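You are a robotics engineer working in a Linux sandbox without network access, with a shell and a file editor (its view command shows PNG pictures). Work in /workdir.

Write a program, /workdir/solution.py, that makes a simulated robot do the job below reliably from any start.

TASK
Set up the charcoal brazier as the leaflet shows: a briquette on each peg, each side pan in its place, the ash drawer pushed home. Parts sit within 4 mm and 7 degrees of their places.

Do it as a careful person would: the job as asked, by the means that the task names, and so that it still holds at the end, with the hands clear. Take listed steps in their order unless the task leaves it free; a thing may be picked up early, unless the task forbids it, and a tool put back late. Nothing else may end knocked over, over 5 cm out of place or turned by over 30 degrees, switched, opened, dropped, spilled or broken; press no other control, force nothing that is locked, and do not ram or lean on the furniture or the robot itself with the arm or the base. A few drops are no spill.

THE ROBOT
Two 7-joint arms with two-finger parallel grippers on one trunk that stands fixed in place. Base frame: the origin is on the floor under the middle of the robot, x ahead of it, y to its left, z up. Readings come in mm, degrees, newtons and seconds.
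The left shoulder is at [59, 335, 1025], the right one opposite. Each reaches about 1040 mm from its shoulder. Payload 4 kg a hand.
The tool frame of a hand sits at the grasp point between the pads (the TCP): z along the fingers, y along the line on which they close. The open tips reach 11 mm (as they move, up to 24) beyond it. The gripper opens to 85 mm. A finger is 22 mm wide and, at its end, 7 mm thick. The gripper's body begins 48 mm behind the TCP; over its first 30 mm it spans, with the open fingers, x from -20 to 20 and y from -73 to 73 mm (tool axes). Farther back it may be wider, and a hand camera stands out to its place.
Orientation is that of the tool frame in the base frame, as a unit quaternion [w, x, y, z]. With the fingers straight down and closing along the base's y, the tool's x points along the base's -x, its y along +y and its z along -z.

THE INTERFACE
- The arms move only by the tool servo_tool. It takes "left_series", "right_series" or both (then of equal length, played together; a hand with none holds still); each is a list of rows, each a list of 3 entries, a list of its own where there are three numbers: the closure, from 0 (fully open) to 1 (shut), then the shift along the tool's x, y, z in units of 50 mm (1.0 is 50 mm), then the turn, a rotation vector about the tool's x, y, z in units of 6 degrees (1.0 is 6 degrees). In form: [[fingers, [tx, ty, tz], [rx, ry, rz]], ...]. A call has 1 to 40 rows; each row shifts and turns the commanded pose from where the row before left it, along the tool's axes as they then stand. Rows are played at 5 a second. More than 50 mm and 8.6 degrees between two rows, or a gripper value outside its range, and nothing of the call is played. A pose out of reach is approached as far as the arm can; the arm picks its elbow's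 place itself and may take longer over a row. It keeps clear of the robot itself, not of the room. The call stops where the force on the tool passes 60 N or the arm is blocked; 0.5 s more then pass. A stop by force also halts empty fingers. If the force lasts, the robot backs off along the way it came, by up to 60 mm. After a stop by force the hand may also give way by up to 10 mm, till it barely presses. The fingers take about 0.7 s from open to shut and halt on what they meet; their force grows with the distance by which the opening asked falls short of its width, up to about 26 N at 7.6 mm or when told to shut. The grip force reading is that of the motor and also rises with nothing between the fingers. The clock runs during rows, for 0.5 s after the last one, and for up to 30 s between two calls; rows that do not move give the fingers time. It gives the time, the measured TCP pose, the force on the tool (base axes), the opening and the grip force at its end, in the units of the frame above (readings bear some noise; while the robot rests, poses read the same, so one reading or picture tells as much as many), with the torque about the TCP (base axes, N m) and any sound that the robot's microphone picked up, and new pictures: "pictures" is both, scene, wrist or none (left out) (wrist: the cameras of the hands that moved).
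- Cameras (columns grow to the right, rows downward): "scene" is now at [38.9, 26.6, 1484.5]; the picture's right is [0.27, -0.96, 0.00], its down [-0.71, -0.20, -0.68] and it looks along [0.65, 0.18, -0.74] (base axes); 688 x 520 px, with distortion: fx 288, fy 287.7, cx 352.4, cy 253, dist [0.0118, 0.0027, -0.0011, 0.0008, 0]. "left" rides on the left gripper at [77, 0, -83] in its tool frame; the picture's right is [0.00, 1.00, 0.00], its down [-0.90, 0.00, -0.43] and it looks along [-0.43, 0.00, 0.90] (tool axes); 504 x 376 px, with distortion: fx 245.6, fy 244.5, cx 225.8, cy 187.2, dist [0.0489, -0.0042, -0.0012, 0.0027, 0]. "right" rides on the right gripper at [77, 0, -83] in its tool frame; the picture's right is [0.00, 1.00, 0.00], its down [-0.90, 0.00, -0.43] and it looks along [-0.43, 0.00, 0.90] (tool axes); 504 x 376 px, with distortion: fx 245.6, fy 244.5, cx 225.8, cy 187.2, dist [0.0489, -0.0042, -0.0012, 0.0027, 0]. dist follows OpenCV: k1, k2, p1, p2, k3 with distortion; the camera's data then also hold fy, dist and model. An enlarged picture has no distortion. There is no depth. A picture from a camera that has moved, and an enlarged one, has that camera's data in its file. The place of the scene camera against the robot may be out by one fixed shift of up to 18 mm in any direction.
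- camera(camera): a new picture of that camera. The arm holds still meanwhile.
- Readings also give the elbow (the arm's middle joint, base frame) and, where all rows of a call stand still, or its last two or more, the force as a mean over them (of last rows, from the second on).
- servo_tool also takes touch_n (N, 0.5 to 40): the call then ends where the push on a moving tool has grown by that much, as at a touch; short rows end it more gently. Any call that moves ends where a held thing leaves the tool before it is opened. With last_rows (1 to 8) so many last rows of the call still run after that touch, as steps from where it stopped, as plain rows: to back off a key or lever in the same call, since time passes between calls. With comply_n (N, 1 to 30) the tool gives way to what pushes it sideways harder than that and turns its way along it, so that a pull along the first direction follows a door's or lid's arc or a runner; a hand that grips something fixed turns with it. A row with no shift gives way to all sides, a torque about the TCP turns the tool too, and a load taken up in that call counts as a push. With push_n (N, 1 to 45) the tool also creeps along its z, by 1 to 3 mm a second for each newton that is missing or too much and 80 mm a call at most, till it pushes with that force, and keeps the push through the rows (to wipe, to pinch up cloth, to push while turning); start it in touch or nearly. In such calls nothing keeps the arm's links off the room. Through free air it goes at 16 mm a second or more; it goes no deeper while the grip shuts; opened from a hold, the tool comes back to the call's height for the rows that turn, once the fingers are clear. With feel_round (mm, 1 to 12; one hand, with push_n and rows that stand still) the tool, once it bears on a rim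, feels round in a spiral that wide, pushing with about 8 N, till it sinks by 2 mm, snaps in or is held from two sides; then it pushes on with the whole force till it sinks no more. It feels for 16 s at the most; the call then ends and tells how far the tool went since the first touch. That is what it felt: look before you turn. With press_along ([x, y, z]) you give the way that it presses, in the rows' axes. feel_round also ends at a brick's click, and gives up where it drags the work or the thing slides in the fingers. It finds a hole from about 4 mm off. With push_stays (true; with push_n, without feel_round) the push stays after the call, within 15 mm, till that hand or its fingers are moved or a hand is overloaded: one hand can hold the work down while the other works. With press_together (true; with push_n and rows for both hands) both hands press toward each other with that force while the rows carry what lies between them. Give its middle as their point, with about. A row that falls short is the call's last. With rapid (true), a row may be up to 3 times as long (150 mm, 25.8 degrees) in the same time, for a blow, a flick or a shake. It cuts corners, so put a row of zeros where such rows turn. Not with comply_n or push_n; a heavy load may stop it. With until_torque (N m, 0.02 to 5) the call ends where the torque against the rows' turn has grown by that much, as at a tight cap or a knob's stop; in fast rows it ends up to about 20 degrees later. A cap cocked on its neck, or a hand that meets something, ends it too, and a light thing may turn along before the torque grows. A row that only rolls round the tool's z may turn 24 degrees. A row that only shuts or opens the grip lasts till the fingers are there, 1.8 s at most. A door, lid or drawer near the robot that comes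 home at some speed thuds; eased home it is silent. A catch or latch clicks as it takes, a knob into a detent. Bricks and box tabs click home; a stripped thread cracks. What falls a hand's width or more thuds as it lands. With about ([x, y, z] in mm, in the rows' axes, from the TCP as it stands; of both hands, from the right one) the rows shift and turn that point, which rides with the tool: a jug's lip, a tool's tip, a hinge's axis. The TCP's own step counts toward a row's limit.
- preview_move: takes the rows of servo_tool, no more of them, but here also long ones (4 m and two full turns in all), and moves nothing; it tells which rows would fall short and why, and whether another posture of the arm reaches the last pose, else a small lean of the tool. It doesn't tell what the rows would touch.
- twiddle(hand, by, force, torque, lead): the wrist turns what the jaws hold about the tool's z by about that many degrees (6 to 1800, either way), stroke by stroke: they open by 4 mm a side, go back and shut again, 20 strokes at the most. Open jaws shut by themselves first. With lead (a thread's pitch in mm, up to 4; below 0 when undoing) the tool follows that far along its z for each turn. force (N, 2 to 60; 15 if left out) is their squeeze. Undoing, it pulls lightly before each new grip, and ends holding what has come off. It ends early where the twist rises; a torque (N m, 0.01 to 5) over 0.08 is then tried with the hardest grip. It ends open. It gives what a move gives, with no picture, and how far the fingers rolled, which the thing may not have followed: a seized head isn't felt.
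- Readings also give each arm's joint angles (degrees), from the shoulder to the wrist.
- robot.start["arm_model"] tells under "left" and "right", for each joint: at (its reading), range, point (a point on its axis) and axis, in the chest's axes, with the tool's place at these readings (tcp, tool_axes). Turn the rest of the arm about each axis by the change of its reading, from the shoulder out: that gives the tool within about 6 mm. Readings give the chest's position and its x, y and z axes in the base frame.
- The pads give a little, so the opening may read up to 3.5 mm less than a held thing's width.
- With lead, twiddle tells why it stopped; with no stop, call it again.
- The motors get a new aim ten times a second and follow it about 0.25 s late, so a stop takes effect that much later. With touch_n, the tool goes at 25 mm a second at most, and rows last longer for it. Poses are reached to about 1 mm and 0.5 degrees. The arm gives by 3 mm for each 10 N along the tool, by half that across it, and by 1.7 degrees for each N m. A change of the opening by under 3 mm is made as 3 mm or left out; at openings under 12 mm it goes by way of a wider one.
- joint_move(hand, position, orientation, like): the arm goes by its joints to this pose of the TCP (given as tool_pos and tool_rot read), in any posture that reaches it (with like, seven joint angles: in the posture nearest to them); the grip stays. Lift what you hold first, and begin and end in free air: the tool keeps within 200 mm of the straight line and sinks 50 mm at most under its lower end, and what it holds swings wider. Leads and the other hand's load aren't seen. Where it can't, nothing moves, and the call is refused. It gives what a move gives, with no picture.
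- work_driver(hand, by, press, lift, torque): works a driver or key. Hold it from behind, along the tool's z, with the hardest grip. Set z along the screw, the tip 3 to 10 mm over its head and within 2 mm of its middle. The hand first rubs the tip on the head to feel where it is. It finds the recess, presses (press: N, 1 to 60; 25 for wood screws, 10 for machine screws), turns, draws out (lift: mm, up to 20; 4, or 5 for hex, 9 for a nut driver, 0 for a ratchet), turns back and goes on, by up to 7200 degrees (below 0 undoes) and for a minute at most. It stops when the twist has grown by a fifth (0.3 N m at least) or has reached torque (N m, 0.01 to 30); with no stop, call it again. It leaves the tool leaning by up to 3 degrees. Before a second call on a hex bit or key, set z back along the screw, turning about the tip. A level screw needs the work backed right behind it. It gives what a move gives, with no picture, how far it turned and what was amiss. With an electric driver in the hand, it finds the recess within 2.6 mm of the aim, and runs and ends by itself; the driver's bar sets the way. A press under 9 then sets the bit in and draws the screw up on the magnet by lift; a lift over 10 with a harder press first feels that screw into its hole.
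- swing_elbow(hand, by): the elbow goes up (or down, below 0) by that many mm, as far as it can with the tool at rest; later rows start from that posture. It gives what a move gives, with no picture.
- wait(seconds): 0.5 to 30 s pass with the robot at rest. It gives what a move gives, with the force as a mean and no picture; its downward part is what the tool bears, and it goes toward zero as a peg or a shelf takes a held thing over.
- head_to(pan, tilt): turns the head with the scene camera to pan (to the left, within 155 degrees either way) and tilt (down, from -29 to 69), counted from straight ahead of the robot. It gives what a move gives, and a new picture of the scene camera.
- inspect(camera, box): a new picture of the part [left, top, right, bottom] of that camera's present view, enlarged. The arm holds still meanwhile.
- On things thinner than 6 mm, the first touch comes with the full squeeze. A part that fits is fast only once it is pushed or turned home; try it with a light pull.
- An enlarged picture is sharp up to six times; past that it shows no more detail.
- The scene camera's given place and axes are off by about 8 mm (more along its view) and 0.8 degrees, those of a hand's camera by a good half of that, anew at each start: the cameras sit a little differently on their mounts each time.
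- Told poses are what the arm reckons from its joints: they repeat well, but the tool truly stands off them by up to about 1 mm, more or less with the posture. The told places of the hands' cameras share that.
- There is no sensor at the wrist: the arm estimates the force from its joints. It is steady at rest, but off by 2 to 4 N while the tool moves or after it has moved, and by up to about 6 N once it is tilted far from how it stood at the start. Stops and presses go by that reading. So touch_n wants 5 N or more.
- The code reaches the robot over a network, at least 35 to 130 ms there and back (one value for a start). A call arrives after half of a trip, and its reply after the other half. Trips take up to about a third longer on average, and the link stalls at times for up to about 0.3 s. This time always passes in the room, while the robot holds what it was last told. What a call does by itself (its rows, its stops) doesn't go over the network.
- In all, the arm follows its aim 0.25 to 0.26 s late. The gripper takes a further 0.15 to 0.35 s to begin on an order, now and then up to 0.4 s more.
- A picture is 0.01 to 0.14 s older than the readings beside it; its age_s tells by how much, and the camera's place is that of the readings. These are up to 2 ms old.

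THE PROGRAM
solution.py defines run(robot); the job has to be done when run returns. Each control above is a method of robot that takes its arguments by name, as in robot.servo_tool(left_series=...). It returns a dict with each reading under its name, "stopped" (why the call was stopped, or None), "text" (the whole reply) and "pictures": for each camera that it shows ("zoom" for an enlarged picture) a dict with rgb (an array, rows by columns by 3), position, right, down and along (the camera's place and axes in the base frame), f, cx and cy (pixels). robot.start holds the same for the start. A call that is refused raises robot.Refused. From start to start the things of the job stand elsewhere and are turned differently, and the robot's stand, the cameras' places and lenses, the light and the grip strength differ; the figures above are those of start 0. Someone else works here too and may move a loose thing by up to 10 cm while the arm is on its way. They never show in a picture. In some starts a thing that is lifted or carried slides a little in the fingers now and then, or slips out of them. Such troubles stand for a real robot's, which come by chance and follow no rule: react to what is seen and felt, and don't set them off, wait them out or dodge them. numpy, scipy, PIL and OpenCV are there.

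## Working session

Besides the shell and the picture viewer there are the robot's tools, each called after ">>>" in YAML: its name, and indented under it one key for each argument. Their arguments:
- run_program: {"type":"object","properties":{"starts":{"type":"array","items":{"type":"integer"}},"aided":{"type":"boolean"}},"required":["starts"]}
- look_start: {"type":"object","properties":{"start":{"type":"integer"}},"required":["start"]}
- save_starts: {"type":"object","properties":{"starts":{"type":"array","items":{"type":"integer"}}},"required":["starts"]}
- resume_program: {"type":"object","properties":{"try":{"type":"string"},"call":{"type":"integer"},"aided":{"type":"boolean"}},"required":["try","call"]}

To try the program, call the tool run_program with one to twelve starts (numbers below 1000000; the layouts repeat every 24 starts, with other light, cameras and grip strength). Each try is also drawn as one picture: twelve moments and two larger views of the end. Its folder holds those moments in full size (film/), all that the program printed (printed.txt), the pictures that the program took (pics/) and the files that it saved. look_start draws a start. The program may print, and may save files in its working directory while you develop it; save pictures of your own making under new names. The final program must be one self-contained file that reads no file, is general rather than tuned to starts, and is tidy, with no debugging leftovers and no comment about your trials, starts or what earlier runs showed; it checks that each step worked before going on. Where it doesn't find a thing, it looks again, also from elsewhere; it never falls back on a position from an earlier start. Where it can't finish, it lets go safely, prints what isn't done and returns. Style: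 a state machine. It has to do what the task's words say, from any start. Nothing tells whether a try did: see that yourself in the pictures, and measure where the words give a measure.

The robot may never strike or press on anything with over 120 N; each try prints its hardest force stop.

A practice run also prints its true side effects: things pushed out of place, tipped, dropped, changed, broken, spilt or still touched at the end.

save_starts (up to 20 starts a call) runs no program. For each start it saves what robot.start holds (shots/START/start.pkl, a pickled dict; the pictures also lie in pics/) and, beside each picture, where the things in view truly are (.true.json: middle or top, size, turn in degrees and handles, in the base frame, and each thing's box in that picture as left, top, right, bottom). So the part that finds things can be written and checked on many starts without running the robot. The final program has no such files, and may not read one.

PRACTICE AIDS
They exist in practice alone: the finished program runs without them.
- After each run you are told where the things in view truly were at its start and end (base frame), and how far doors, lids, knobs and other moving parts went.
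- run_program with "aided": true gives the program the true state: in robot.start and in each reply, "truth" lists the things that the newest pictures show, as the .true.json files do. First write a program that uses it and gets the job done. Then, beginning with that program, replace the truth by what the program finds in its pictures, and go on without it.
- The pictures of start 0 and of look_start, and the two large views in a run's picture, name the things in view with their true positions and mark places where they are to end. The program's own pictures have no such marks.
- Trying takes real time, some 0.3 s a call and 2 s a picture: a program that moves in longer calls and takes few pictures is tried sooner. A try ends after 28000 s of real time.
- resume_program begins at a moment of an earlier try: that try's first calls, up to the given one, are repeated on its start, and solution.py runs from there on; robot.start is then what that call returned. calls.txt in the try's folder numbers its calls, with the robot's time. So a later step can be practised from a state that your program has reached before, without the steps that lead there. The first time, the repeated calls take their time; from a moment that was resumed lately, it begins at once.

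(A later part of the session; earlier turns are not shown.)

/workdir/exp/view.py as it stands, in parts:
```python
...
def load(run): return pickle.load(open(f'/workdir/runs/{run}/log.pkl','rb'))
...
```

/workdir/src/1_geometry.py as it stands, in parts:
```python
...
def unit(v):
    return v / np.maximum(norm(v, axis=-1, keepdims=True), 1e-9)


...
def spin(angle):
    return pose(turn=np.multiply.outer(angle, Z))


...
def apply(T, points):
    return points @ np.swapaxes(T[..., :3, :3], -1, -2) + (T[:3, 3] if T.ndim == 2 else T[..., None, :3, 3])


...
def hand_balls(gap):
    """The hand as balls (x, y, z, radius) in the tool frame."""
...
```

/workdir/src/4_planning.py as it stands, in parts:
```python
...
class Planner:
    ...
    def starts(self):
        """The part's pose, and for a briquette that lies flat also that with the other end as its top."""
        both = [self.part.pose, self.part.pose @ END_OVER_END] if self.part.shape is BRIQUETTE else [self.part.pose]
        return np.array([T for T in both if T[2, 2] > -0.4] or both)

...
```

```bash
cd /workdir && cat exp/vis.py exp/base.py exp/view.py dump.py exp/g3.py exp/col.py
```

```text
import numpy as np, cv2
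from base import *
from scipy.optimize import least_squares
def inv(T): return np.linalg.inv(T)
def ap(T,P): return np.asarray(P)@T[:3,:3].T+T[:3,3]
def tw(x): return frame(rv(x[3:6]),x[:3])
def lathe(prof,n=48,a0=0,a1=360):
    full=a1-a0==360
    a=np.radians(np.linspace(a0,a1,n+1)); m=len(prof)
    k=n if full else n+1
    V=np.array([[r*np.cos(t),r*np.sin(t),z] for t in a[:k] for r,z in prof])
    F=[[i*m+j,(i+1)%k*m+j,(i+1)%k*m+(j+1)%m,i*m+(j+1)%m] for i in range(n) for j in range(m)]
    if not full: F+=[list(range(m)),list(range(n*m+m-1,n*m-1,-1))]
    return V,F
def prism(poly,z0,z1):
    n=len(poly); V=np.array([[x,y,z] for z in (z0,z1) for x,y in poly],float)
    return V,[[i,(i+1)%n,n+(i+1)%n,n+i] for i in range(n)]+[list(range(n-1,-1,-1)),list(range(n,2*n))]
def box(x0,x1,y0,y1,z0,z1): return prism([(x0,y0),(x1,y0),(x1,y1),(x0,y1)],z0,z1)
def moved(s,T): return ap(T,s[0]),s[1]
class Mesh:
    def __init__(s,solids,step=4):
        V=[];F=[];o=0
        for v,f in solids: V.append(v);F+=[[i+o for i in q] for q in f];o+=len(v)
        s.V=V=np.vstack(V); s.tri=np.array([[f[0],f[i],f[i+1]] for f in F for i in range(1,len(f)-1)])
        N=np.array([np.cross(V[f],np.roll(V[f],-1,0)).sum(0) for f in F]); N/=np.linalg.norm(N,axis=1,keepdims=True)+1e-9
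        E={}
        for k,f in enumerate(F):
            for a,b in zip(f,f[1:]+f[:1]): E.setdefault((min(a,b),max(a,b)),[]).append(k)
        S=[]
        for (a,b),fs in E.items():
            L=np.linalg.norm(V[a]-V[b])
            if L<0.5 or len(fs)<2 or np.abs(N[fs]).sum(1).min()<.5 or N[fs[0]]@N[fs[1]]>.9999: continue
            n=max(1,int(round(L/step)))
            S+=[(a,b,fs[0],fs[1],(i+.5)/n) for i in range(n)]
        S=np.array(S); s.a,s.b=S[:,0].astype(int),S[:,1].astype(int); s.t=S[:,4:]
        s.n1,s.n2=N[S[:,2].astype(int)],N[S[:,3].astype(int)]; s.sharp=(s.n1*s.n2).sum(1)<.85
        s.P=s.pts(V); s.D=V[s.b]-V[s.a]; s.D/=np.linalg.norm(s.D,axis=1,keepdims=True)
    def pts(s,V): return V[s.a]*(1-s.t)+V[s.b]*s.t
def hidden(eye,P,tris,eps=.6):
    P=np.asarray(P,float)
    t=tris-eye; a,b,c=t[:,0],t[:,1],t[:,2]; det=(a*np.cross(b,c)).sum(1); k=det<-1e-6
    a,b,c,det=a[k],b[k],c[k],det[k]; d=P-eye; L=np.linalg.norm(d,axis=1,keepdims=True); d=d/L
    u,v,w=d@np.cross(a,b).T,d@np.cross(b,c).T,d@np.cross(c,a).T
    return ((u<0)&(v<0)&(w<0)&(det>(u+v+w)*(L-eps))).any(1)
class View:
    def __init__(s,l):
        p=l['pic']; s.rgb=p['rgb']; s.cam=l.get('src',l['cam'])
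        R=Rot.from_matrix(np.c_[p['right'],p['down'],p['along']]).as_matrix()
        s.told=frame(R,p['position']); s.T=s.told; s.f=np.array([p['f'],p.get('fy',p['f'])]); s.c=np.array([p['cx'],p['cy']]); s.dist=np.array(p.get('dist',[0]*5),float)
        s.tool=l.get(s.cam); s.gap=l['gap'][s.cam=='right']
        s.img=cv2.GaussianBlur(s.rgb.astype('float32'),(0,0),.7)
    def proj(s,P,T=None):
        T=s.T if T is None else T
        q=(P-T[:3,3])@T[:3,:3]; z=np.maximum(q[:,2],1); x,y=q[:,0]/z,q[:,1]/z; r=np.minimum(x*x+y*y,4); k1,k2,p1,p2,k3=s.dist
        g=1+r*(k1+r*(k2+r*k3))
        return np.c_[x*g+2*p1*x*y+p2*(r+2*x*x),y*g+p1*(r+2*y*y)+2*p2*x*y]*s.f+s.c
    def ray(s,uv):
        K=np.array([[s.f[0],0,s.c[0]],[0,s.f[1],s.c[1]],[0,0,1]])
        n=cv2.undistortPoints(np.array(uv,float).reshape(-1,1,2),K,s.dist).reshape(-1,2)
        return np.c_[n,np.ones(len(n))]@s.T[:3,:3].T
    def onz(s,uv,z):
        d=s.ray(uv); return s.T[:3,3]+d*((z-s.T[2,3])/d[:,2:])
def fingers(gap,m=3):
    dy=37-(85.4-gap)/2; tip=np.sqrt(57.5**2-dy**2)-33; g=gap/2; o=[box(-40,40,-45,45,-140,-58)]
    for sg in (1,-1):
        for x,y0,y1,z0,z1 in [(11,g,g+8,tip-38,tip),(15,g,g+32,tip-55,tip-22),(20,g-12,g+35,tip-90,tip-38)]:
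            a,b=sorted([sg*(y0-m),sg*(y1+m)]); o.append(box(-x-m,x+m,a,b,z0,z1+m))
    M=Mesh(o[1:],50); return M.V[M.tri]
def visible(v,M,T,others=(),V=None):
    V=M.V if V is None else V
    eye=ap(inv(T),v.T[:3,3]); P=M.pts(V); d=eye-P
    f1,f2=(d*M.n1).sum(1)>0,(d*M.n2).sum(1)>0
    k=np.flatnonzero((f1!=f2)|(M.sharp&f1))
    uv=v.proj(ap(T,P[k])); h,w=v.rgb.shape[:2]
    k=k[(uv[:,0]>3)&(uv[:,1]>3)&(uv[:,0]<w-4)&(uv[:,1]<h-4)]
    k=k[~hidden(eye,P[k],V[M.tri])]
    for t in others: k=k[~hidden(v.T[:3,3],ap(T,P[k]),t)]
    return k
def search(v,uv,nrm,R):
    o=np.arange(-R-1,R+1.01,.5); tg=np.c_[-nrm[:,1],nrm[:,0]]; prof=0
    for t in (-1.5,0,1.5):
        xy=(uv[:,None]+tg[:,None]*t+nrm[:,None]*o[None,:,None]).astype('float32')
        prof=prof+cv2.remap(v.img,xy[...,0],xy[...,1],cv2.INTER_LINEAR,borderMode=cv2.BORDER_REPLICATE)/3
    g=np.linalg.norm(prof[:,2:]-prof[:,:-2],axis=2)/(prof.mean((1,2))[:,None]+12); o=o[1:-1]
    pk=(g[:,1:-1]>=g[:,:-2])&(g[:,1:-1]>g[:,2:])
    sc=np.minimum(g[:,1:-1],.25)**.7*pk*np.exp(-.5*(o[1:-1]/(R*.6))**2)
    j=sc.argmax(1)+1; i=np.arange(len(uv)); a,b,c=g[i,j-1],g[i,j],g[i,j+1]
    return o[j]+.25*(a-c)/np.minimum(a-2*b+c,-1e-6),b*(sc.max(1)>0)
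def draw(v,items,z=2,gamma=.6,others=()):
    im=cv2.resize((255*(v.rgb/255.)**gamma).astype('uint8'),None,fx=z,fy=z,interpolation=cv2.INTER_CUBIC)
    for M,T in items:
        k=visible(v,M,T,others)
        if len(k)==0: continue
        for u in (v.proj(ap(T,M.P[k]))+.5)*z-.5: cv2.circle(im,(int(round(u[0]*8)),int(round(u[1]*8))),8,(0,255,255),-1,cv2.LINE_AA,3)
    return im
def shapefit(objs,views,mount,radii,fixmount=False,prior=None):
    """objs: dicts name,fn(params)->solids,par(dict),free(list),pose[x,y,z,yaw],pfree,views(idx list)"""
    def pose(p): return frame(rv([0,0,p[3]]),p[:3])
    slots=[];x0=[]
    for o in objs:
        for k in o['free']: slots.append((o['par'],k))
        for k in o['pfree']: slots.append((o['pose'],k))
    if not fixmount:
        for c in mount:
            for k in range(6): slots.append((mount[c],k))
    for d,k in [(mount.setdefault('pp',[0.,0.]),0),(mount['pp'],1)][:0]: slots.append((d,k))
    def put(x):
        for (d,k),a in zip(slots,x): d[k]=a
    mount.pop('pp',None)
    for R in radii:
        x0=np.array([d[k] for d,k in slots],float); obs=[]
        for o in objs:
            M=Mesh(o['fn'](**o['par']),o.get('step',3)); T=pose(o['pose'])
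            for i in o['views']:
                v=views[i]; v.T=v.told@tw(mount[v.cam])
                k=visible(v,M,T,[ap(v.tool,fingers(v.gap))] if v.tool is not None else [])
                if len(k)==0: continue
                uv=v.proj(ap(T,M.P[k])); d=v.proj(ap(T,M.P[k]+M.D[k]*.1))-uv; d/=np.linalg.norm(d,axis=1,keepdims=True)+1e-9; n=np.c_[-d[:,1],d[:,0]]
                off,g=search(v,uv,n,R); ok=g>.03
                obs.append((o,M,v,k[ok],(uv+n*off[:,None])[ok],n[ok],np.minimum(g[ok]/.12,1)))
        def res(x):
            put(x); out=[];c={}
            for o,M,v,k,uv,n,w in obs:
                if id(o) not in c: c[id(o)]=ap(pose(o['pose']),M.pts(np.vstack([s[0] for s in o['fn'](**o['par'])])))
                out.append(((v.proj(c[id(o)][k],v.told@tw(mount[v.cam]))-uv)*n).sum(1)*w)
            return np.concatenate(out+[(x-x0)*.3])
        r=least_squares(res,x0,loss='cauchy',f_scale=max(.4,R/6),max_nfev=8,diff_step=None); put(r.x)
        print('R',R,'n',len(r.fun),'med',np.median(np.abs(r.fun)).round(3))
    for v in views: 
        if v.cam in mount: v.T=v.told@tw(mount[v.cam])
    for o in objs: print(o['name'],np.round(o['pose'],2),{k:round(float(a),2) for k,a in o['par'].items()})
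    print({c:np.round(m,3).tolist() for c,m in mount.items()})
    return [(Mesh(o['fn'](**o['par']),o.get('step',3)),pose(o['pose'])) for o in objs]
import numpy as np, cv2, pickle
from scipy.spatial.transform import Rotation as Rot
def unit(v): v=np.asarray(v,float); return v/np.linalg.norm(v)
def frame(R,p):
    T=np.eye(4);T[:3,:3]=R;T[:3,3]=p;return T
def rv(v): return Rot.from_rotvec(np.radians(v)).as_matrix()
def quat(R): q=Rot.from_matrix(R).as_quat(); return [float(q[3]),float(q[0]),float(q[1]),float(q[2])]
def tool(r,h):
    q=r[h+'_tool_rot']; return frame(Rot.from_quat([q[1],q[2],q[3],q[0]]).as_matrix(),r[h+'_tool_pos'])
def down(yaw,tilt=0,tdir=None):
    "tool x (camera side) toward azimuth yaw; fingers lean by tilt toward azimuth tdir"
    if tdir is None: tdir=yaw
    R=rv([0,0,yaw])@np.diag([1.,-1,-1])
    a=np.radians(tdir)
    return rv(tilt*np.array([np.sin(a),-np.cos(a),0]))@R
CAMP=np.array([77.,0,-83]); CAMD=unit([-0.43,0,0.903])
def lookpose(R,target,dist):
    return frame(R,np.array(target)-R@CAMD*dist-R@CAMP)
class X:
    def __init__(s,robot):
        s.robot=robot; s.r=robot.start; s.log=[]; s.grip={'left':0.,'right':0.}
    def note(s,r,tag=''):
        if 'left_tool_pos' in r: s.r=r
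        for c,p in (r.get('pictures') or {}).items():
            s.log.append(dict(tag=tag,cam=c,pic=p,left=tool(s.r,'left'),right=tool(s.r,'right'),gap=(s.r['left_finger_gap'],s.r['right_finger_gap'])))
        return r
    def jm(s,h,T,like=None):
        kw={} if like is None else dict(like=[float(x) for x in like])
        try:
            r=s.note(s.robot.joint_move(hand=h,position=[float(x) for x in T[:3,3]],orientation=quat(T[:3,:3]),**kw))
            print('jm',h,T[:3,3].round(),r['t'],r['stopped'],r[h+'_joint angles'],(tool(r,h)[:3,3]-T[:3,3]).round(1))
            return True
        except s.robot.Refused as e:
            print('refused',h,T[:3,3].round(),e); return False
    def rows(s,h,T,step=40,ang=8):
        A=tool(s.r,h); w=Rot.from_matrix(A[:3,:3].T@T[:3,:3]).as_rotvec(degrees=True); d=T[:3,3]-A[:3,3]
        n=int(max(1,np.ceil(np.linalg.norm(d)/step),np.ceil(np.linalg.norm(w)/ang)))
        out=[];R=A[:3,:3]
        for i in range(n):
            out.append([s.grip[h],(R.T@d/n/50).tolist(),(w/n/6).tolist()]); R=R@rv(w/n)
        return out
    def go(s,h,T,step=40,ang=8,**kw):
        r=s.note(s.robot.servo_tool(**{h+'_series':s.rows(h,T,step,ang)},**kw))
        print('go',h,T[:3,3].round(),r['t'],r['stopped'],r[h+'_joint angles'],(tool(r,h)[:3,3]-T[:3,3]).round(1),r[h+'_ft_force'],r[h+'_finger_gap'])
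        return r
    def fingers(s,h,g):
        s.grip[h]=float(g)
        r=s.note(s.robot.servo_tool(**{h+'_series':[[float(g),[0,0,0],[0,0,0]]]*2}))
        print('grip',h,g,r['t'],r[h+'_finger_gap'],r[h+'_grip_force'])
        return r
    def pic(s,c,tag=''): return s.note(s.robot.camera(camera=c),tag)['pictures'][c]
    def zoom(s,c,box,tag=''):
        r=s.note(s.robot.inspect(camera=c,box=[int(b) for b in box]),tag); s.log[-1]['src']=c; return r['pictures']['zoom']
    def save(s): pickle.dump(s.log,open('log.pkl','wb'))
import pickle,sys,numpy as np
from PIL import Image,ImageDraw
def load(run): return pickle.load(open(f'/workdir/runs/{run}/log.pkl','rb'))
def sheet(ims,name,cols=2,gamma=1.0,labels=None,scale=1.0):
    ims=[Image.fromarray((255*(np.asarray(i)/255.)**gamma).astype('uint8')) for i in ims]
    if scale!=1: ims=[i.resize((int(i.width*scale),int(i.height*scale)),Image.LANCZOS) for i in ims]
    w=max(i.width for i in ims);h=max(i.height for i in ims)
    o=Image.new('RGB',(w*cols,h*((len(ims)+cols-1)//cols)))
    for k,i in enumerate(ims):
        if labels is not None: ImageDraw.Draw(i).text((3,3),str(labels[k]),fill=(255,255,0))
        o.paste(i,(w*(k%cols),h*(k//cols)))
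    o.save(name)
if __name__=='__main__':
    L=load(sys.argv[1]); idx=[int(a) for a in sys.argv[4:]]
    if not idx:
        for i,l in enumerate(L): print(i,l['tag'],l['cam'],l['pic']['rgb'].shape,l['pic']['f'])
    else: sheet([L[i]['pic']['rgb'] for i in idx],'/workdir/m.png',int(sys.argv[2]),float(sys.argv[3]),idx)
import json,glob,pickle,sys,numpy as np
def things(s):
    seen={}
    for c in ['scene','left','right']:
        for t in json.load(open(f'shots/{s}/pics/000_{c}.true.json'))['things']:
            seen[(t['name'],tuple(t['centre']))]=t
    return [t for k,t in sorted(seen.items())]
if __name__=='__main__':
  for s in range(24):
    d=pickle.load(open(f'shots/{s}/start.pkl','rb'))
    T=things(s)
    o=f'{s:2d} pan{d["head pan, tilt"][0]:.0f} '
    for t in T:
        n=t['name']
        k={'ash drawer':'D','charcoal brazier':'B','domed grill plate':'P','fire grate':'G','charcoal brazier leaflet':'L'}.get(n)
        if k: o+=f"{k}({t['centre'][0]:.0f},{t['centre'][1]:.0f},y{t['yaw']:.0f}"+(f",t{t['tilt']}" if t['tilt'] else '')+") "
    print(o)
    print('     pans',[(t['name'][:3],int(t['centre'][0]),int(t['centre'][1]),int(t['yaw']),t['tilt']) for t in T if 'side pan' in t['name'] and (t['tilt'] or t['name'][:3] in ('gar',))],'briq tilts',[t['tilt'] for t in T if 'briq' in t['name']], 'npans',sum('side pan' in t['name'] for t in T))
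from vis import *
from view import *
np.set_printoptions(suppress=True,precision=2)
L=load('005_start11')+load('006_start11'); V=[View(l) for l in L]; o=36
mount=pickle.load(open('mount11b.pkl','rb')); mr={'right':mount.pop('right')}
def grate(r,h,c,pr,ph,pc,R,q,qh,qt,qr):
    S=[lathe([(0,0),(r-c,0),(r,c),(r,h),(0,h)],64),lathe([(0,h),(pr,h),(pr,ph-pc),(pr-pc,ph),(0,ph)],24)]
    for k in range(6): S.append(moved(lathe([(0,h),(q,h),(q,qh),(qr,qt),(0,qt)],16),frame(np.eye(3),rv([0,0,60*k])@[R,0,0])))
    return S
def plate(r,z0,z1,rs,kr,k0,k1,kc):
    return [lathe([(0,0),(rs,0),(rs,z0),(r,z0),(r,z1),(52,z1+(k0-z1)*.55),(kr,k0),(kr,k1-kc),(kr-kc,k1),(0,k1)],64)]
def brazier(ro,ri,z0,z1,rb,rbi,zf,zl,rl,rl2,zl2,zb,rh,xf,xb,w,hb,wi,f0,f1,dz,dt,zt):
    S=[lathe([(rb,z0),(ro,z0),(ro,z1),(ri,z1),(ri,zf),(rb,zf)],96),lathe([(rh,hb),(rb,hb),(rb,zt),(rbi,zt),(rbi,zl),(rl2,zl),(rl,zl2),(rl,zb),(rh,zb)],64)]
    S+=[box(xf,xb,-w,w,0,f0),box(xf,xb,-w,-wi,f0,hb),box(xf,xb,wi,w,f0,hb),box(xf,-50,-wi,wi,f1,hb)]
    for k in range(4): S.append(moved(box(rb,ri,-dt,dt,zf,dz),frame(rv([0,0,45+90*k]),[0,0,0])))
    return S
def drawer(x0,x1,w,h,t,cx,cy,p0,pw,ph,pb,h0,hw,hz0,hz1):
    S=[box(p0,x0,-pw,pw,pb,ph),box(h0,p0,-hw,hw,hz0,hz1)]
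    O=[(x0,-w),(x1-cx,-w),(x1,-w+cy),(x1,w-cy),(x1-cx,w),(x0,w)]; I=[(x0+t,-w+t),(x1-cx-t*.3,-w+t),(x1-t,-w+cy+t*.5),(x1-t,w-cy-t*.5),(x1-cx-t*.3,w-t),(x0+t,w-t)]
    Vv=np.array([[x,y,z] for ring,z in ((O,0),(O,h),(I,h),(I,2)) for x,y in ring],float)
    F=[[j*6+i,j*6+(i+1)%6,j*6+6+(i+1)%6,j*6+6+i] for j in range(3) for i in range(6)]+[[5,4,3,2,1,0],[18,19,20,21,22,23]]
    return S+[(Vv,F)]
def pan(r0,r1,a,h,c,cy):
    return [moved(lathe([(r0+c,0),(r1-c,0),(r1,c),(r1,h),(r0,h),(r0,c)],32,-90-a,-90+a),frame(np.eye(3),[0,cy,0]))]
def briq(af,h,r):
    R=af/np.sqrt(3); return [prism([(R*np.cos(t),R*np.sin(t)) for t in np.radians(np.arange(30,390,60))],0,h),lathe([(0,h-1),(r,h-1),(r,h+.01),(0,h+.01)],16)]
G=dict(name='g',fn=grate,par=dict(r=60,h=8,c=2,pr=7,ph=44,pc=1.2,R=41,q=3.7,qh=16,qt=20,qr=1.7),free=[],pose=[721.3,412,748,-88],pfree=[0,1,3],views=[0,1,2,3,4,5,11,13,19,21]+[o+i for i in(15,16,17,18,20)],step=2)
P=dict(name='p',fn=plate,par=dict(r=81,z0=6,z1=10,rs=73,kr=10,k0=26.6,k1=49,kc=2),free=[],pose=[786.3,602.7,748,0],pfree=[0,1],views=[0,6,7,8,9,12]+[o+i for i in(11,12,13,14,20,21)])
B=dict(name='b',fn=brazier,par=dict(ro=131.5,ri=128,z0=78,z1=106,rb=82,rbi=76,zf=84,zl=64,rl=60.5,rl2=64,zl2=61,zb=56.5,rh=42,xf=-117,xb=80,w=59,hb=48,wi=44,f0=7,f1=42,dz=98,dt=1.5,zt=108),free=[],pose=[715.1,160.5,740,-95],pfree=[0,1,3],views=[0,18,19,20,21,22,23]+[o+i for i in(0,1,2,3,4,5,6,7,8,9,10,25,26,27,28,29,30)])
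D=dict(name='d',fn=drawer,par=dict(x0=-65.5,x1=104,w=42.5,h=28,t=2,cx=8,cy=6,p0=-68.5,pw=47.5,ph=35,pb=0.5,h0=-104,hw=7.3,hz0=8,hz1=28),free=[],pose=[564,489,748,-101],pfree=[3],views=[11,13,15,17]+[o+i for i in(20,21,22,24,32,33)])
for ob in (G,P,B,D): ob['pose'][0]-=.6
for ob in (G,P,B,D): ob['free']=list(ob['par'])
D['free'].remove('h0');D['pose'][0]+=.3;D['pose'][1]+=.8
it=shapefit([G,P,B,D],V,mount,[7,5,4,3,2,2])
Q=[dict(name='q',fn=briq,par=dict(af=32,h=36,r=5.3),free=[],pose=p,pfree=[],views=[25,27,29,30,31,32,33,34,35]+[o+i for i in vv],step=2) for p,vv in [([559,-253,748,-160],(41,42,43,44,45)),([660,-228,748,-92],()),([637,-280,748,-76],())]]
K=[dict(name='k',fn=pan,par=dict(r0=84.4,r1=125,a=43,h=34,c=3,cy=93),free=[],pose=p,pfree=[],views=[24,25,26,27,28,29,34,35]+[o+i for i in vv]) for p,vv in [([587,-108,748,-87],(35,36,37,38,39,40)),([665,-104,748,-87],(39,))]]

for ob in Q+K: ob['free']=list(ob['par']); ob['pfree']=[0,1,3]
for ob in K: ob['free'].remove('cy')
it2=shapefit(Q+K,V,mr,[5,4,3,2])
mount.update(mr);pickle.dump(mount,open('mount11b.pkl','wb'))
sheet([draw(V[i],it[2:3],1,.45) for i in (o+1,o+6,o+10,o+30,o+7)]+[draw(V[o+24],it[3:],1)],'/workdir/m.png',3)
import sys; sys.path.insert(0,'/workdir')
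from vis import *
import json
import collections
S=collections.defaultdict(list)
def P(t): return frame(rv([0,0,t['yaw']]),[t['centre'][0],t['centre'][1],t['foot_top_z'][0]])
arc=lambda r,a,z,cy=0:np.c_[r*np.cos(np.radians(a)),cy+r*np.sin(np.radians(a)),0*a+z]
A=np.arange(0,360,15.)
probe={'side pan':np.vstack([arc(r,np.arange(-125,-54,5.),32,93.4) for r in(97,105,113)]),'fire grate':arc(45,A,8),'domed grill plate':np.vstack([arc(r,A+7,18) for r in (20,50,70)]),'charcoal briquette':arc(8,A,25),'ash drawer':np.array([[x,y,15] for x in range(-40,90,15) for y in(-20,0,20)]),'charcoal brazier':arc(112,A,95)}
for s in range(24):
    d=pickle.load(open(f'/workdir/shots/{s}/start.pkl','rb'))
    for c in('scene','left','right'):
        l=dict(pic=d['pictures'][c],cam=c,gap=(85,85))
        if c!='scene': l[c]=tool(d,c)
        v=View(l); T=json.load(open(f'/workdir/shots/{s}/pics/000_{c}.true.json'))['things']
        b=[t for t in T if t['name']=='charcoal briquette' and 'box' in t]
        if len(b)<3: continue
        off=np.median([np.reshape(t['box'],(2,2)).mean(0)-v.proj(np.array([t['centre']]))[0] for t in b],0)
        def col(Pw):
            uv=v.proj(Pw)+off; ok=(uv>1).all(1)&(uv<np.array(v.rgb.shape[1::-1])-2).all(1)
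            if v.tool is not None: ok&=~hidden(v.T[:3,3],Pw,ap(v.tool,fingers(85,8)))
            uv=uv[ok].round().astype(int); return v.img[uv[:,1],uv[:,0]]
        pans=[t for t in T if t['name']=='chilli side pan']
        if not pans: continue
        K=P(pans[0]); 
        wood=col(ap(K,[[x,y,-8] for x in(-112,-120,260,280) for y in range(-160,200,12) if x>0 or y<-100])); 
        if len(wood)<5: continue
        def f(c): c=np.log(c+4); return np.c_[c.mean(1),c[:,0]-c[:,1],c[:,1]-c[:,2]]
        w=np.median(f(wood),0); S['wood abs '+c].append(w[None]); S['wood'].append(f(wood)-w)
        S['board'].append(np.median(f(col(ap(K,[[x,y,0] for x in(100,110,125) for y in range(-90,170,12)])))-w,0)[None])
        for t in T:
            for k,pr in probe.items():
                if t['name'].endswith(k):
                    x=col(ap(P(t),pr))
                    if len(x)>4: S[t['name']].append(f(x)-w)
for k,x in S.items():
    x=np.vstack(x); x=x[np.isfinite(x).all(1)]; print(f'{k:22s}',len(x),*[np.percentile(x[:,i],[3,15,50,85,97]).round(2) for i in range(3)])
```

View /workdir/start0/pics/000_scene.png

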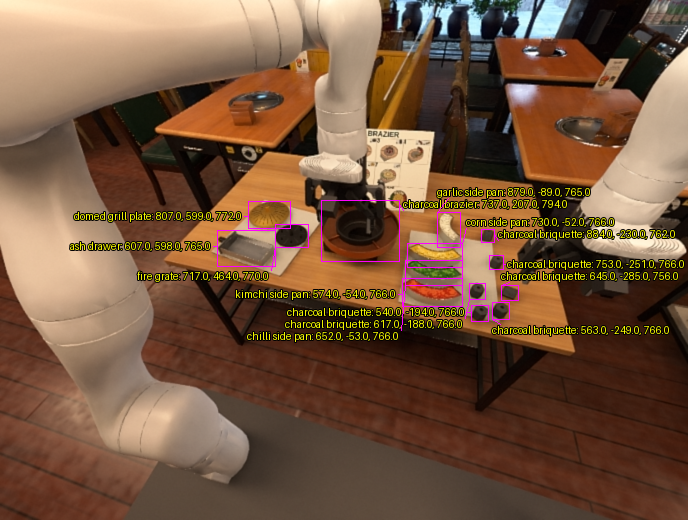

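```bash
cd /workdir && (python3 t_plan.py 1 2 3 4 6 7 8 10 11 12 13 > /tmp/plan_a.txt 2>&1 &) ; (python3 t_plan.py 14 15 16 17 18 19 20 21 22 23 > /tmp/plan_b.txt 2>&1 &) ; python3 - <<'E'
import pickle
for r in('005','006','007'):
    L=pickle.load(open(f'runs/{r}_start11/log.pkl','rb'))
    print(r,len(L),[ (i,e['tag'],e['cam'][0]) for i,e in enumerate(L)])
E
```

```text
005 36 [(0, 'grate top', 'l'), (1, 'grate top', 'z'), (2, 'grate', 'l'), (3, 'grate', 'z'), (4, 'grate', 'l'), (5, 'grate', 'z'), (6, 'plate top', 'l'), (7, 'plate top', 'z'), (8, 'plate', 'l'), (9, 'plate', 'z'), (10, 'drawer top', 'l'), (11, 'drawer top', 'z'), (12, 'drawer', 'l'), (13, 'drawer', 'z'), (14, 'drawer', 'l'), (15, 'drawer', 'z'), (16, 'drawer', 'l'), (17, 'drawer', 'z'), (18, 'brazier top', 'l'), (19, 'brazier top', 'z'), (20, 'brazier', 'l'), (21, 'brazier', 'z'), (22, 'brazier slot', 'l'), (23, 'brazier slot', 'z'), (24, 'pan top', 'r'), (25, 'pan top', 'z'), (26, 'pan', 'r'), (27, 'pan', 'z'), (28, 'pan', 'r'), (29, 'pan', 'z'), (30, 'briq top', 'r'), (31, 'briq top', 'z'), (32, 'briq', 'r'), (33, 'briq', 'z'), (34, 'pans', 'r'), (35, 'pans', 'z')]
006 57 [(0, 'brazier side', 'l'), (1, 'brazier side', 'z'), (2, 'brazier side', 'z'), (3, 'brazier side', 'z'), (4, 'brazier side', 'z'), (5, 'slot', 'l'), (6, 'slot', 'z'), (7, 'slot', 'z'), (8, 'slot', 'z'), (9, 'slot', 'l'), (10, 'slot', 'z'), (11, 'plate side', 'l'), (12, 'plate side', 'z'), (13, 'plate side', 'z'), (14, 'plate side', 'z'), (15, 'grate side', 'l'), (16, 'grate side', 'z'), (17, 'grate side', 'z'), (18, 'grate side', 'z'), (19, 'drawer side', 'l'), (20, 'drawer side', 'z'), (21, 'drawer side', 'z'), (22, 'drawer side', 'z'), (23, 'drawer front', 'l'), (24, 'drawer front', 'z'), (25, 'brazier top', 'l'), (26, 'brazier top',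 'z'), (27, 'brazier top', 'z'), (28, 'brazier top', 'z'), (29, 'brazier obl', 'l'), (30, 'brazier obl', 'z'), (31, 'drawer top', 'l'), (32, 'drawer top', 'z'), (33, 'drawer top', 'z'), (34, 'pan side', 'r'), (35, 'pan side', 'z'), (36, 'pan side', 'z'), (37, 'pan side', 'z'), (38, 'pan top', 'r'), (39, 'pan top', 'z'), (40, 'pan top', 'z'), (41, 'pan top', 'z'), (42, 'briq side', 'r'), (43, 'briq side', 'z'), (44, 'briq top', 'r'), (45, 'briq top', 'z'), (46, 'gripper', 'r'), (47, 'gripper', 'z'), (48, 'own', 'l'), (49, 'gripper', 'r'), (50, 'gripper', 'z'), (51, 'own', 'l'), (52, 'gripper', 'r'), (53, 'gripper', 'z'), (54, 'own', 'l'), (55, 'gripper', 'r'), (56, 'gripper', 'z')]
007 27 [(0, 'lifted', 'l'), (1, 'hover', 'l'), (2, 'down', 'l'), (3, 'placed', 'l'), (4, 'lifted', 'r'), (5, 'hover', 'r'), (6, 'down', 'r'), (7, 'placed', 'r'), (8, 'lifted', 'l'), (9, 'hover', 'l'), (10, 'down', 'l'), (11, 'placed', 'l'), (12, 'lifted', 'l'), (13, 'off centre', 'l'), (14, 'hover', 'l'), (15, 'down', 'l'), (16, 'placed', 'l'), (17, 'lifted', 'l'), (18, 'hover', 'l'), (19, 'down', 'l'), (20, 'placed', 'l'), (21, 'lifted', 'l'), (22, 'high', 'l'), (23, 'mouth', 'l'), (24, 'in', 'l'), (25, '', 'l'), (26, 'end', 'l')]
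```

```bash
cd /workdir && python3 exp/view.py 007_start11 3 0.8 1 3 5 7 9 14 16 18 23
```

```text
(no output)
```

View /workdir/m.png

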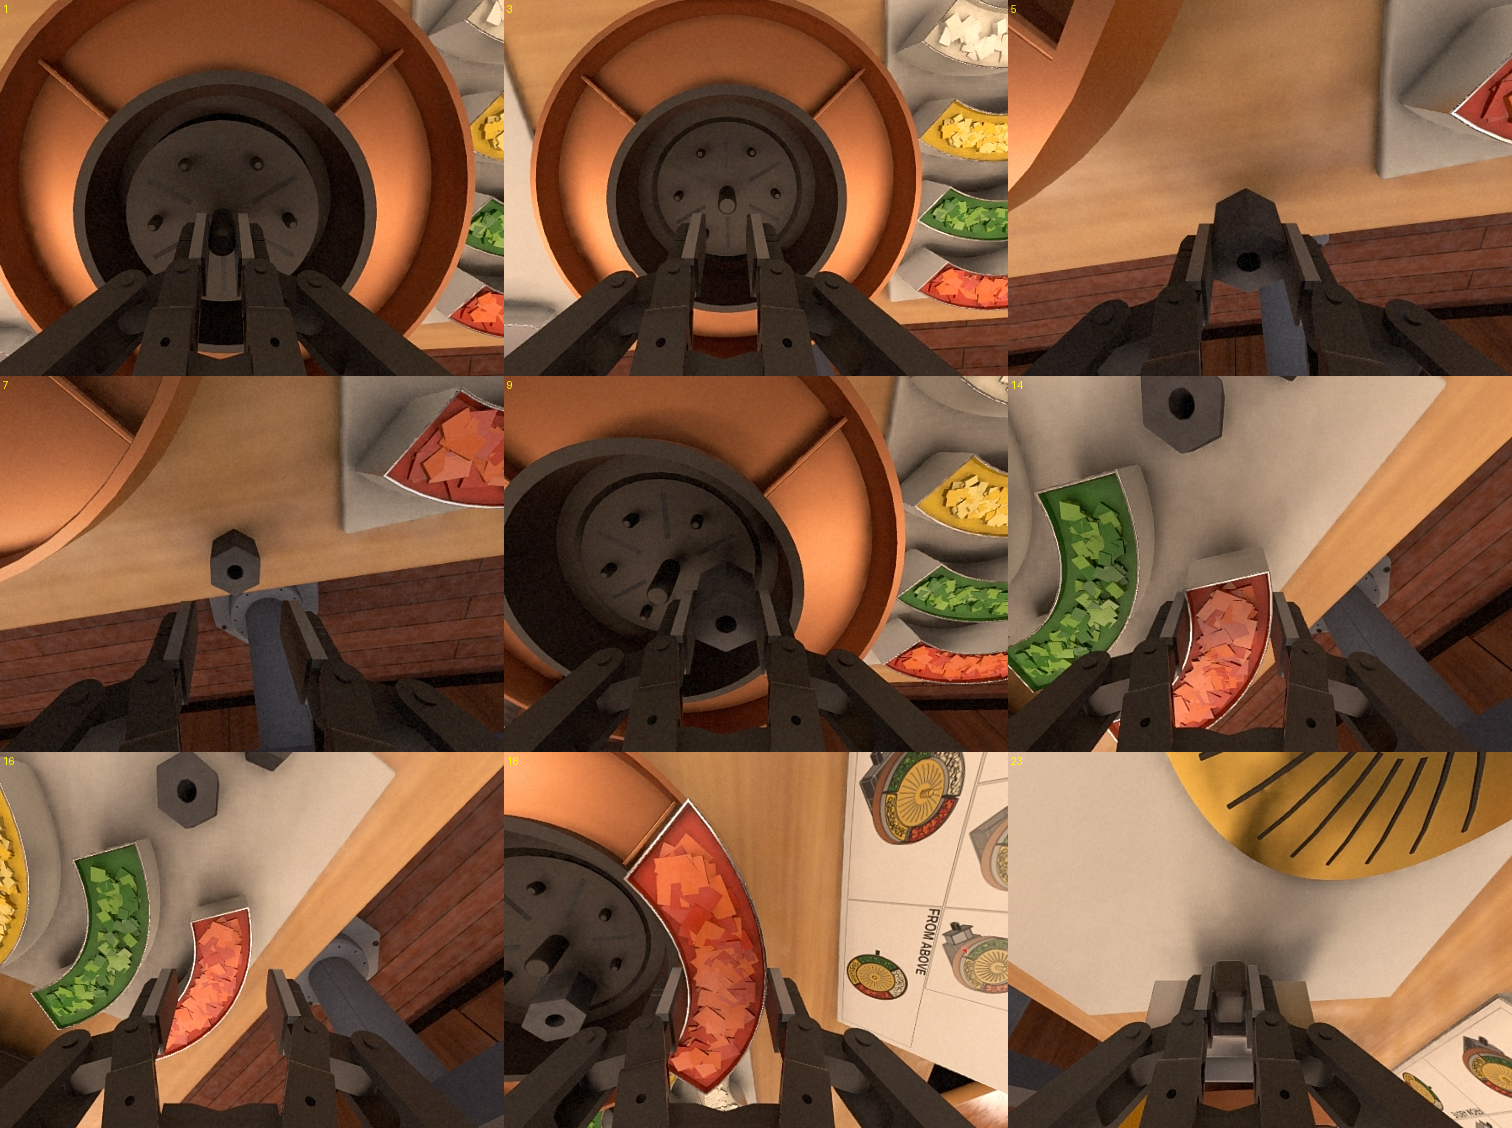

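```bash
cd /workdir && cat > src/3_vision.py <<'E'


# ----------------------------------------------------------------------------------------- vision

# Colours are ranges of log brightness, log red/green and log green/blue, counted from the table's wood.
COLOURS = {
    "wood": ((-0.6, 0.3), (-0.06, 0.08), (-0.1, 0.1)),
    "board": ((-0.2, 0.6), (-0.36, -0.22), (-0.55, -0.33)),
    "white": ((0.2, 1.2), (-0.4, -0.18), (-0.55, -0.22)),
    "steel": ((-0.7, 1.0), (-0.42, -0.18), (-0.65, -0.35)),
    "dark": ((-3.0, -0.45), (-0.42, -0.12), (-0.65, -0.3)),
    "rust": ((-1.8, 0.3), (0.1, 0.7), (-0.1, 0.7)),
    "brass": ((-1.0, 0.4), (-0.2, 0.12), (0.22, 1.2)),
    "yellow": ((-0.3, 0.6), (-0.32, -0.08), (0.12, 1.3)),
    "red": ((-0.9, 0.2), (0.33, 1.2), (-0.2, 0.7)),
    "green": ((-1.2, 0.1), (-1.2, -0.5), (0.1, 1.2)),
}
COLOUR_SLACK = np.array([0.15, 0.06, 0.08], np.float32)
FAINT = 0.035  # the log contrast per pixel of an edge that is just visible


def blurred(image, sigma):
    return cv2.GaussianBlur(image, (0, 0), sigma)


def edge_field(image):
    """For each pixel a vector at twice the angle of its edge's normal, of length 1 at a clear edge."""
    gx, gy = (cv2.Sobel(image, cv2.CV_32F, *order, scale=1 / 8) for order in ((1, 0), (0, 1)))
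    xx, yy = dot(gx, gx), dot(gy, gy)
    return np.dstack([xx - yy, 2 * dot(gx, gy)]) / (xx + yy + FAINT ** 2)[..., None]


def edge_code(tangents):
    """What the edge field reads on a clear edge that runs along these plane directions."""
    x, y = np.moveaxis(unit(tangents), -1, 0)
    return np.stack([y * y - x * x, -2 * x * y], -1)


def hidden(eye, points, triangles):
    """Which points lie behind one of the triangles, seen from the eye."""
    a, b, c = np.moveaxis(triangles - eye, 1, 0)
    volume = dot(a, np.cross(b, c))
    a, b, c, volume = (values[volume < -1e-6] for values in (a, b, c, volume))
    u, v, w = (unit(points - eye) @ np.cross(p, q).T for p, q in ((a, b), (b, c), (c, a)))
    distance = norm(points - eye, axis=1, keepdims=True) - 0.8
    return ((u < 0) & (v < 0) & (w < 0) & (volume > (u + v + w) * distance)).any(1)


class Camera:
    """How a camera truly sits against its told pose, and how it renders the table's wood."""

    def __init__(self, name):
        self.name = name
        self.mount, self.doubt = np.eye(4), 12
        self.wood = np.array([4.6, 0.46, 0.65], np.float32)

    def balance(self, views):
        tones = np.vstack([view.tones[::3, ::3].reshape(-1, 3) for view in views])
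        for width in (1.5, 1, 0.7, 0.5):
            near = (abs(tones - self.wood) < width * np.array([0.4, 0.08, 0.1])).all(1)
            if near.sum() > 100:
                self.wood = np.median(tones[near], 0)


class View:
    """A picture, freed of distortion, with the camera that took it."""

    def __init__(self, picture, camera, tool=None, gap=OPEN):
        self.camera = camera
        self.told = pose(picture["position"])
        self.told[:3, :3] = Rotation.from_matrix(np.c_[picture["right"], picture["down"], picture["along"]]).as_matrix()
        self.lens = np.array([[picture["f"], 0, picture["cx"]], [0, picture.get("fy", picture["f"]), picture["cy"]], Z])
        self.size = picture["rgb"].shape[1::-1]
        source = cv2.initUndistortRectifyMap(self.lens, np.array(picture.get("dist", np.zeros(5)), float), None,
                                             self.lens, self.size, cv2.CV_32FC1)
        rgb = cv2.remap(blurred(picture["rgb"].astype(np.float32), 0.6), *source, cv2.INTER_LINEAR)
        self.image = np.log(rgb + 10)
        red, green, blue = cv2.split(np.log(rgb + 4))
        self.tones = np.dstack([(red + green + blue) / 3, red - green, green - blue])
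        self.clear = cv2.remap(np.ones(rgb.shape[:2], np.float32), *source, cv2.INTER_LINEAR).astype(np.uint8)
        self.clear = cv2.erode(self.clear, np.ones((5, 5)), borderValue=0)
        if tool is not None:
            balls = hand_balls(round(gap))
            for centre, radius in zip(apply(inv(self.pose) @ tool, balls[:, :3]), balls[:, 3] + camera.doubt):
                if centre[2] > radius + 10:
                    middle = tuple(int(value) for value in self.pixels(centre).round())
                    cv2.circle(self.clear, middle, int(self.lens[0, 0] * radius / centre[2]), 0, -1)
        self.layers = {}

    @property
    def pose(self):
        return self.told @ self.camera.mount

    def pixels(self, points):
        """Where points in the camera's frame lie in the picture."""
        return points[..., :2] / np.maximum(points[..., 2:], 1) * self.lens.diagonal()[:2] + self.lens[:2, 2]

    def read(self, layer, pixels):
        """A layer's values at the pixels, and whether these are in clear view."""
        u, v = np.moveaxis(np.clip(pixels + 0.5, 0, np.subtract(self.size, 1)).astype(int), -1, 0)
        return layer[v, u], self.clear[v, u]

    def colour(self, name):
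        """How well each pixel has this colour, from 0 to 1."""
        if name not in self.layers:
            low, high = np.transpose(COLOURS[name]).astype(np.float32) + self.camera.wood
            excess = np.maximum(np.maximum(low - self.tones, self.tones - high), 0) / COLOUR_SLACK
            self.layers[name] = np.exp(-dot(excess, excess))
        return self.layers[name]

    def edges(self, sigma):
        if sigma not in self.layers:
            self.layers[sigma] = blurred(edge_field(self.image) * self.clear[..., None], sigma)
        return self.layers[sigma]

    def outline(self, shape, poses, samples):
        """Pixels and picture directions of a shape's edge samples, and which of them the shape shows."""
        local = inv(self.pose) @ poses
        points = apply(local, shape.points[samples])
        tangents = shape.tangents[samples] @ np.swapaxes(local[..., :3, :3], -1, -2)
        along = tangents[..., :2] - tangents[..., 2:] * points[..., :2] / np.maximum(points[..., 2:], 1)
        sight = inv(local)[..., None, :3, 3] - shape.points[samples]
        left, right = dot(sight, shape.left[samples]) > 0, dot(sight, shape.right[samples]) > 0
        return self.pixels(points), along, (left != right) | (left & shape.sharp[samples])

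    def unhidden(self, shape, at, things, samples):
        """Those of a shape's samples that neither it nor one of the things covers."""
        eye, centre = self.pose[:3, 3], apply(at, shape.centre)
        points = apply(at, shape.points[samples])
        free = ~(hidden(eye, points, apply(at, shape.triangles)) & self.outline(shape, at, samples)[2])
        for thing in things:
            share = np.clip((thing.centre - eye) @ (centre - eye) / norm(centre - eye) ** 2, 0, 1)
            if norm(eye + share * (centre - eye) - thing.centre) < thing.shape.radius + shape.radius:
                free &= ~hidden(eye, points, apply(thing.pose, thing.shape.triangles))
        return samples[free]

    def match(self, shape, at, things, reach):
        """The picture's edges next to a shape's visible samples: samples, pixels, normals and strengths."""
        pixels, _, shown = self.outline(shape, at, slice(None))
        samples = np.flatnonzero(shown & (self.read(self.clear, pixels)[1] > 0))
        samples = self.unhidden(shape, at, things, samples[::len(samples) // 700 + 1])
        if not len(samples):
            return samples, np.zeros((0, 2)), np.zeros((0, 2)), np.zeros(0)
        pixels, along, _ = self.outline(shape, at, samples)
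        along = unit(along)
        normals = along @ [[0, 1], [-1, 0]]
        steps = np.arange(-reach - 1, reach + 1.1, 0.5)
        lines = [pixels[:, None] + side * along[:, None] + steps[:, None] * normals[:, None] for side in (-1.5, 0, 1.5)]
        profile = sum(cv2.remap(self.image, line.astype(np.float32), None, cv2.INTER_LINEAR,
                                borderMode=cv2.BORDER_REPLICATE) for line in lines) / 3
        slope = norm(profile[:, 2:] - profile[:, :-2], axis=2)
        before, here, after, steps = slope[:, :-2], slope[:, 1:-1], slope[:, 2:], steps[2:-2]
        merit = np.minimum(here, 0.25) ** 0.7 * (here >= before) * (here > after) * np.exp(-1.4 * (steps / reach) ** 2)
        best = merit.argmax(1)
        before, here, after, merit = (values[np.arange(len(best)), best] for values in (before, here, after, merit))
        offsets = steps[best] + (merit > 0) * 0.25 * (before - after) / np.minimum(before - 2 * here + after, -1e-6)
        strengths = (merit > 0) * here ** 2 / (here ** 2 + FAINT ** 2)
        return samples, pixels + offsets[:, None] * normals, normals, strengths


# A fit's quality is the share of its edges that the pictures bear out; `seen` is the share in view.
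Fit = namedtuple("Fit", "pose quality seen")


def adjust(shape, views, place, spread, things=(), reaches=(4, 2.5, 2, 1.5)):
    """Parameters, each within about its spread of zero, that put a shape's edges on those of the pictures.

    `place(x, view)` is the shape's pose for the parameters x, as that view's camera has to see it.
    """
    x, nudges = np.zeros(len(spread)), np.vstack([np.zeros(len(spread)), np.eye(len(spread)) * 0.01])
    for reach in reaches:
        matches = [view.match(shape, place(x, view), things, reach) for view in views]
        strengths = np.concatenate([match[3] for match in matches])
        weights = strengths * 120 / max(len(strengths) / len(views), 60)
        for _ in range(3):
            misses = np.concatenate([
                dot(view.pixels(apply(inv(view.pose) @ place(x + nudges, view), shape.points[samples])) - found, normals)
                for view, (samples, found, normals, _) in zip(views, matches)], 1)
            slopes = (misses[1:] - misses[0]) / 0.01
            pull = slopes * weights / (1 + (misses[0] / max(reach / 5, 0.4)) ** 2) / len(spread) * 6 / 4
            x = x - np.linalg.solve(pull @ slopes.T + np.diag(spread ** -2.0), pull @ misses[0] + x / spread ** 2)
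    quality = (strengths / (1 + (misses[0] / 0.8) ** 4)).sum() / (len(strengths) + 8)
    shown = sum(view.outline(shape, place(x, view), slice(None))[2].sum() for view in views)
    return x, quality, len(strengths) / min(shown, 700 * len(views))


def moved(start, pivot, x):
    """A pose shifted by x[:3] and turned by x[3:], both about and along the pivot's axes."""
    return pivot @ pose(x[..., :3], x[..., 3:6]) @ inv(pivot) @ start


def fit(shape, start, views, spread, things=(), pivot=None, reaches=(4, 2.5, 2, 1.5)):
    pivot = pose(apply(start, shape.centre)) if pivot is None else pivot
    x, quality, seen = adjust(shape, views, lambda x, _: moved(start, pivot, x), np.array(spread, float), things, reaches)
    return Fit(moved(start, pivot, x), quality, seen)


def agreement(shape, poses, view, samples, sigma):
    """How much of the shape's edges the view shows at each of the poses, and how much it could show."""
    pixels, along, shown = view.outline(shape, poses, samples)
    field, clear = view.read(view.edges(sigma), pixels)
    weights = np.minimum(norm(along, axis=-1), 1) * shown * clear
    return np.array([(dot(field, edge_code(along)) * weights).sum(-1), weights.sum(-1)])


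def hunt(shape, starts, views, spread, things=(), pivot=None, colour=None):
    """The pose, within about the spread of one of the starts, that agrees best with the views."""
    random = np.random.default_rng(0)
    pivot = pose(apply(starts[0], shape.centre)) if pivot is None else pivot
    some = random.permutation(len(shape.points))[:900]
    if len(starts) == 1:
        samples = [view.unhidden(shape, starts[0], things, some[view.outline(shape, starts[0], some)[2]]
                                 if shape is not BRIQUETTE else some)[:220] for view in views]
    else:
        samples = [some[:220]] * len(views)
    inside = shape.core
    poses = starts
    for sigma, scale in ((2.5, 1), (2.5, 0.5), (1.5, 0.3), (1.5, 0.2), (0.8, 0.12), (0.8, 0.07)):
        count = 900 if scale == 1 else 300
        steps = random.normal(size=(count, 6)) * spread * scale
        poses = np.concatenate([poses, moved(poses[np.arange(count) % len(poses)], pivot, steps)])
        found, possible = sum(agreement(shape, poses, view, chosen, sigma) for view, chosen in zip(views, samples))
        scores = found / (possible + 0.15 * possible.max() + 1)
        if colour:
            values, clear = np.concatenate([view.read(view.colour(colour), view.pixels(apply(inv(view.pose) @ poses, inside)))
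                                            for view in views], -1)
            scores += 0.3 * (values * clear).sum(-1) / (clear.sum(-1) + 1)
        poses = poses[np.argsort(-scores)[:int(40 * scale) + 3]]
    return poses[0]


class Overhead:
    """Level maps of a square, in colours and edges, merged from several views."""

    def __init__(self, views, centre, half, cell):
        self.views, self.cell, self.count = views, cell, 2 * round(half / cell)
        self.corner = np.asarray(centre[:2]) - self.count * cell / 2
        self.maps = {}

    def points(self, height):
        steps = np.arange(self.count, dtype=np.float32) * self.cell
        return np.dstack(np.broadcast_arrays(steps + self.corner[0], steps[:, None] + self.corner[1], height))

    def warp(self, view, layer, height):
        plane = np.c_[np.eye(4)[:, :2] * self.cell, np.r_[self.corner, height, 1]]
        return cv2.warpPerspective(layer, view.lens @ inv(view.pose)[:3] @ plane, (self.count, self.count),
                                   flags=cv2.INTER_LINEAR | cv2.WARP_INVERSE_MAP)

    def weight(self, view, height):
        """Near and steep views count most."""
        sight = self.points(height) - view.pose[:3, 3]
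        ahead = sight @ view.pose[:3, 2] > 0
        clear = self.warp(view, view.clear.astype(np.float32), height)
        return (ahead * clear * (1000 * sight[..., 2] / dot(sight, sight)) ** 4).astype(np.float32)[..., None]

    def layer(self, name, height):
        """The map of a colour or of the edges at a height; zero where no view shows it."""
        if (name, height) not in self.maps:
            if height not in self.maps:
                weights = [self.weight(view, height) for view in self.views]
                self.maps[height] = weights / (sum(weights) + 1e-3)
            if name == "edges":
                layers = [edge_field(self.warp(view, view.image, height)) for view in self.views]
            else:
                layers = [self.warp(view, view.colour(name), height)[..., None] for view in self.views]
            merged = blurred(sum(w * layer for w, layer in zip(self.maps[height], layers)), 1)
            self.maps[name, height] = np.atleast_3d(merged)
        return self.maps[name, height]

    def peaks(self, signs, turns, level, allowed=True):
        """Level poses at which the signs are borne out, with their scores, the best first."""
        best, best_turn = np.full((self.count, self.count), -1.0), np.zeros((self.count, self.count))
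        for turn in turns:
            score = 0
            for name, weight, points, *tangents in signs:
                cells = (apply(spin(turn), points)[:, :2] / self.cell).round().astype(int)
                size = abs(cells).max()
                values = edge_code(apply(spin(turn), tangents[0])[:, :2]) if tangents else np.ones((len(points), 1))
                kernel = np.zeros((2 * size + 1, 2 * size + 1, values.shape[1]), np.float32)
                np.add.at(kernel, (cells[:, 1] + size, cells[:, 0] + size), values * weight / len(points))
                layer = self.layer(name, round(level + points[0, 2]))
                score = score + sum(cv2.filter2D(layer[..., k], -1, kernel[..., k], borderType=cv2.BORDER_CONSTANT)
                                    for k in range(values.shape[1]))
            best_turn[score > best] = turn
            best = np.maximum(best, score)
        size = 2 * round(12 / self.cell) + 1
        top = (best == cv2.dilate(best, np.ones((size, size)))) & (best > 0.15) & allowed
        order = np.argsort(-best[top])
        return list(zip(best[top][order], pose(self.points(level)[top][order]) @ spin(best_turn[top][order])))
E
python3 - <<'E'
import pickle,numpy as np
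d=pickle.load(open('/workdir/shots/0/start.pkl','rb'))
print(d.keys()); print(d['arm_model']['left']['range']); print({k:(v if k!='rgb' else v.shape) for k,v in d['pictures']['left'].items()})
E
cat /tmp/plan_a.txt /tmp/plan_b.txt | cut -c1-230
```

```text
dict_keys(['stopped', 'text', 't', 'left_tool_pos', 'left_tool_rot', 'left_ft_force', 'left_ft_torque', 'left_finger_gap', 'left_grip_force', 'left_joint angles', 'left_elbow', 'right_tool_pos', 'right_tool_rot', 'right_ft_force', 'right_ft_torque', 'right_finger_gap', 'right_grip_force', 'right_joint angles', 'right_elbow', 'chest position', 'chest axes', 'head pan, tilt', 'pictures', 'arm_model'])
[[-175.0, 175.0], [-126.0, 126.0], [-175.0, 175.0], [2.0, 145.0], [-175.0, 175.0], [-117.0, 117.0], [-175.0, 175.0]]
{'position': array([ 354.2,  157.7, 1204.6]), 'right': array([-1.1e-03,  1.0e+00,  6.0e-04]), 'down': array([9.031e-01, 8.000e-04, 4.295e-01]), 'along': array([ 0.4295,  0.001 , -0.9031]), 'f': 245.6, 'cx': 225.8, 'cy': 187.2, 'fy': 244.5, 'dist': array([ 0.0489, -0.0042, -0.0012,  0.0027,  0.    ]), 'model': 'radial', 'age_s': 0.045, 'rgb': (376, 504, 3)}
```

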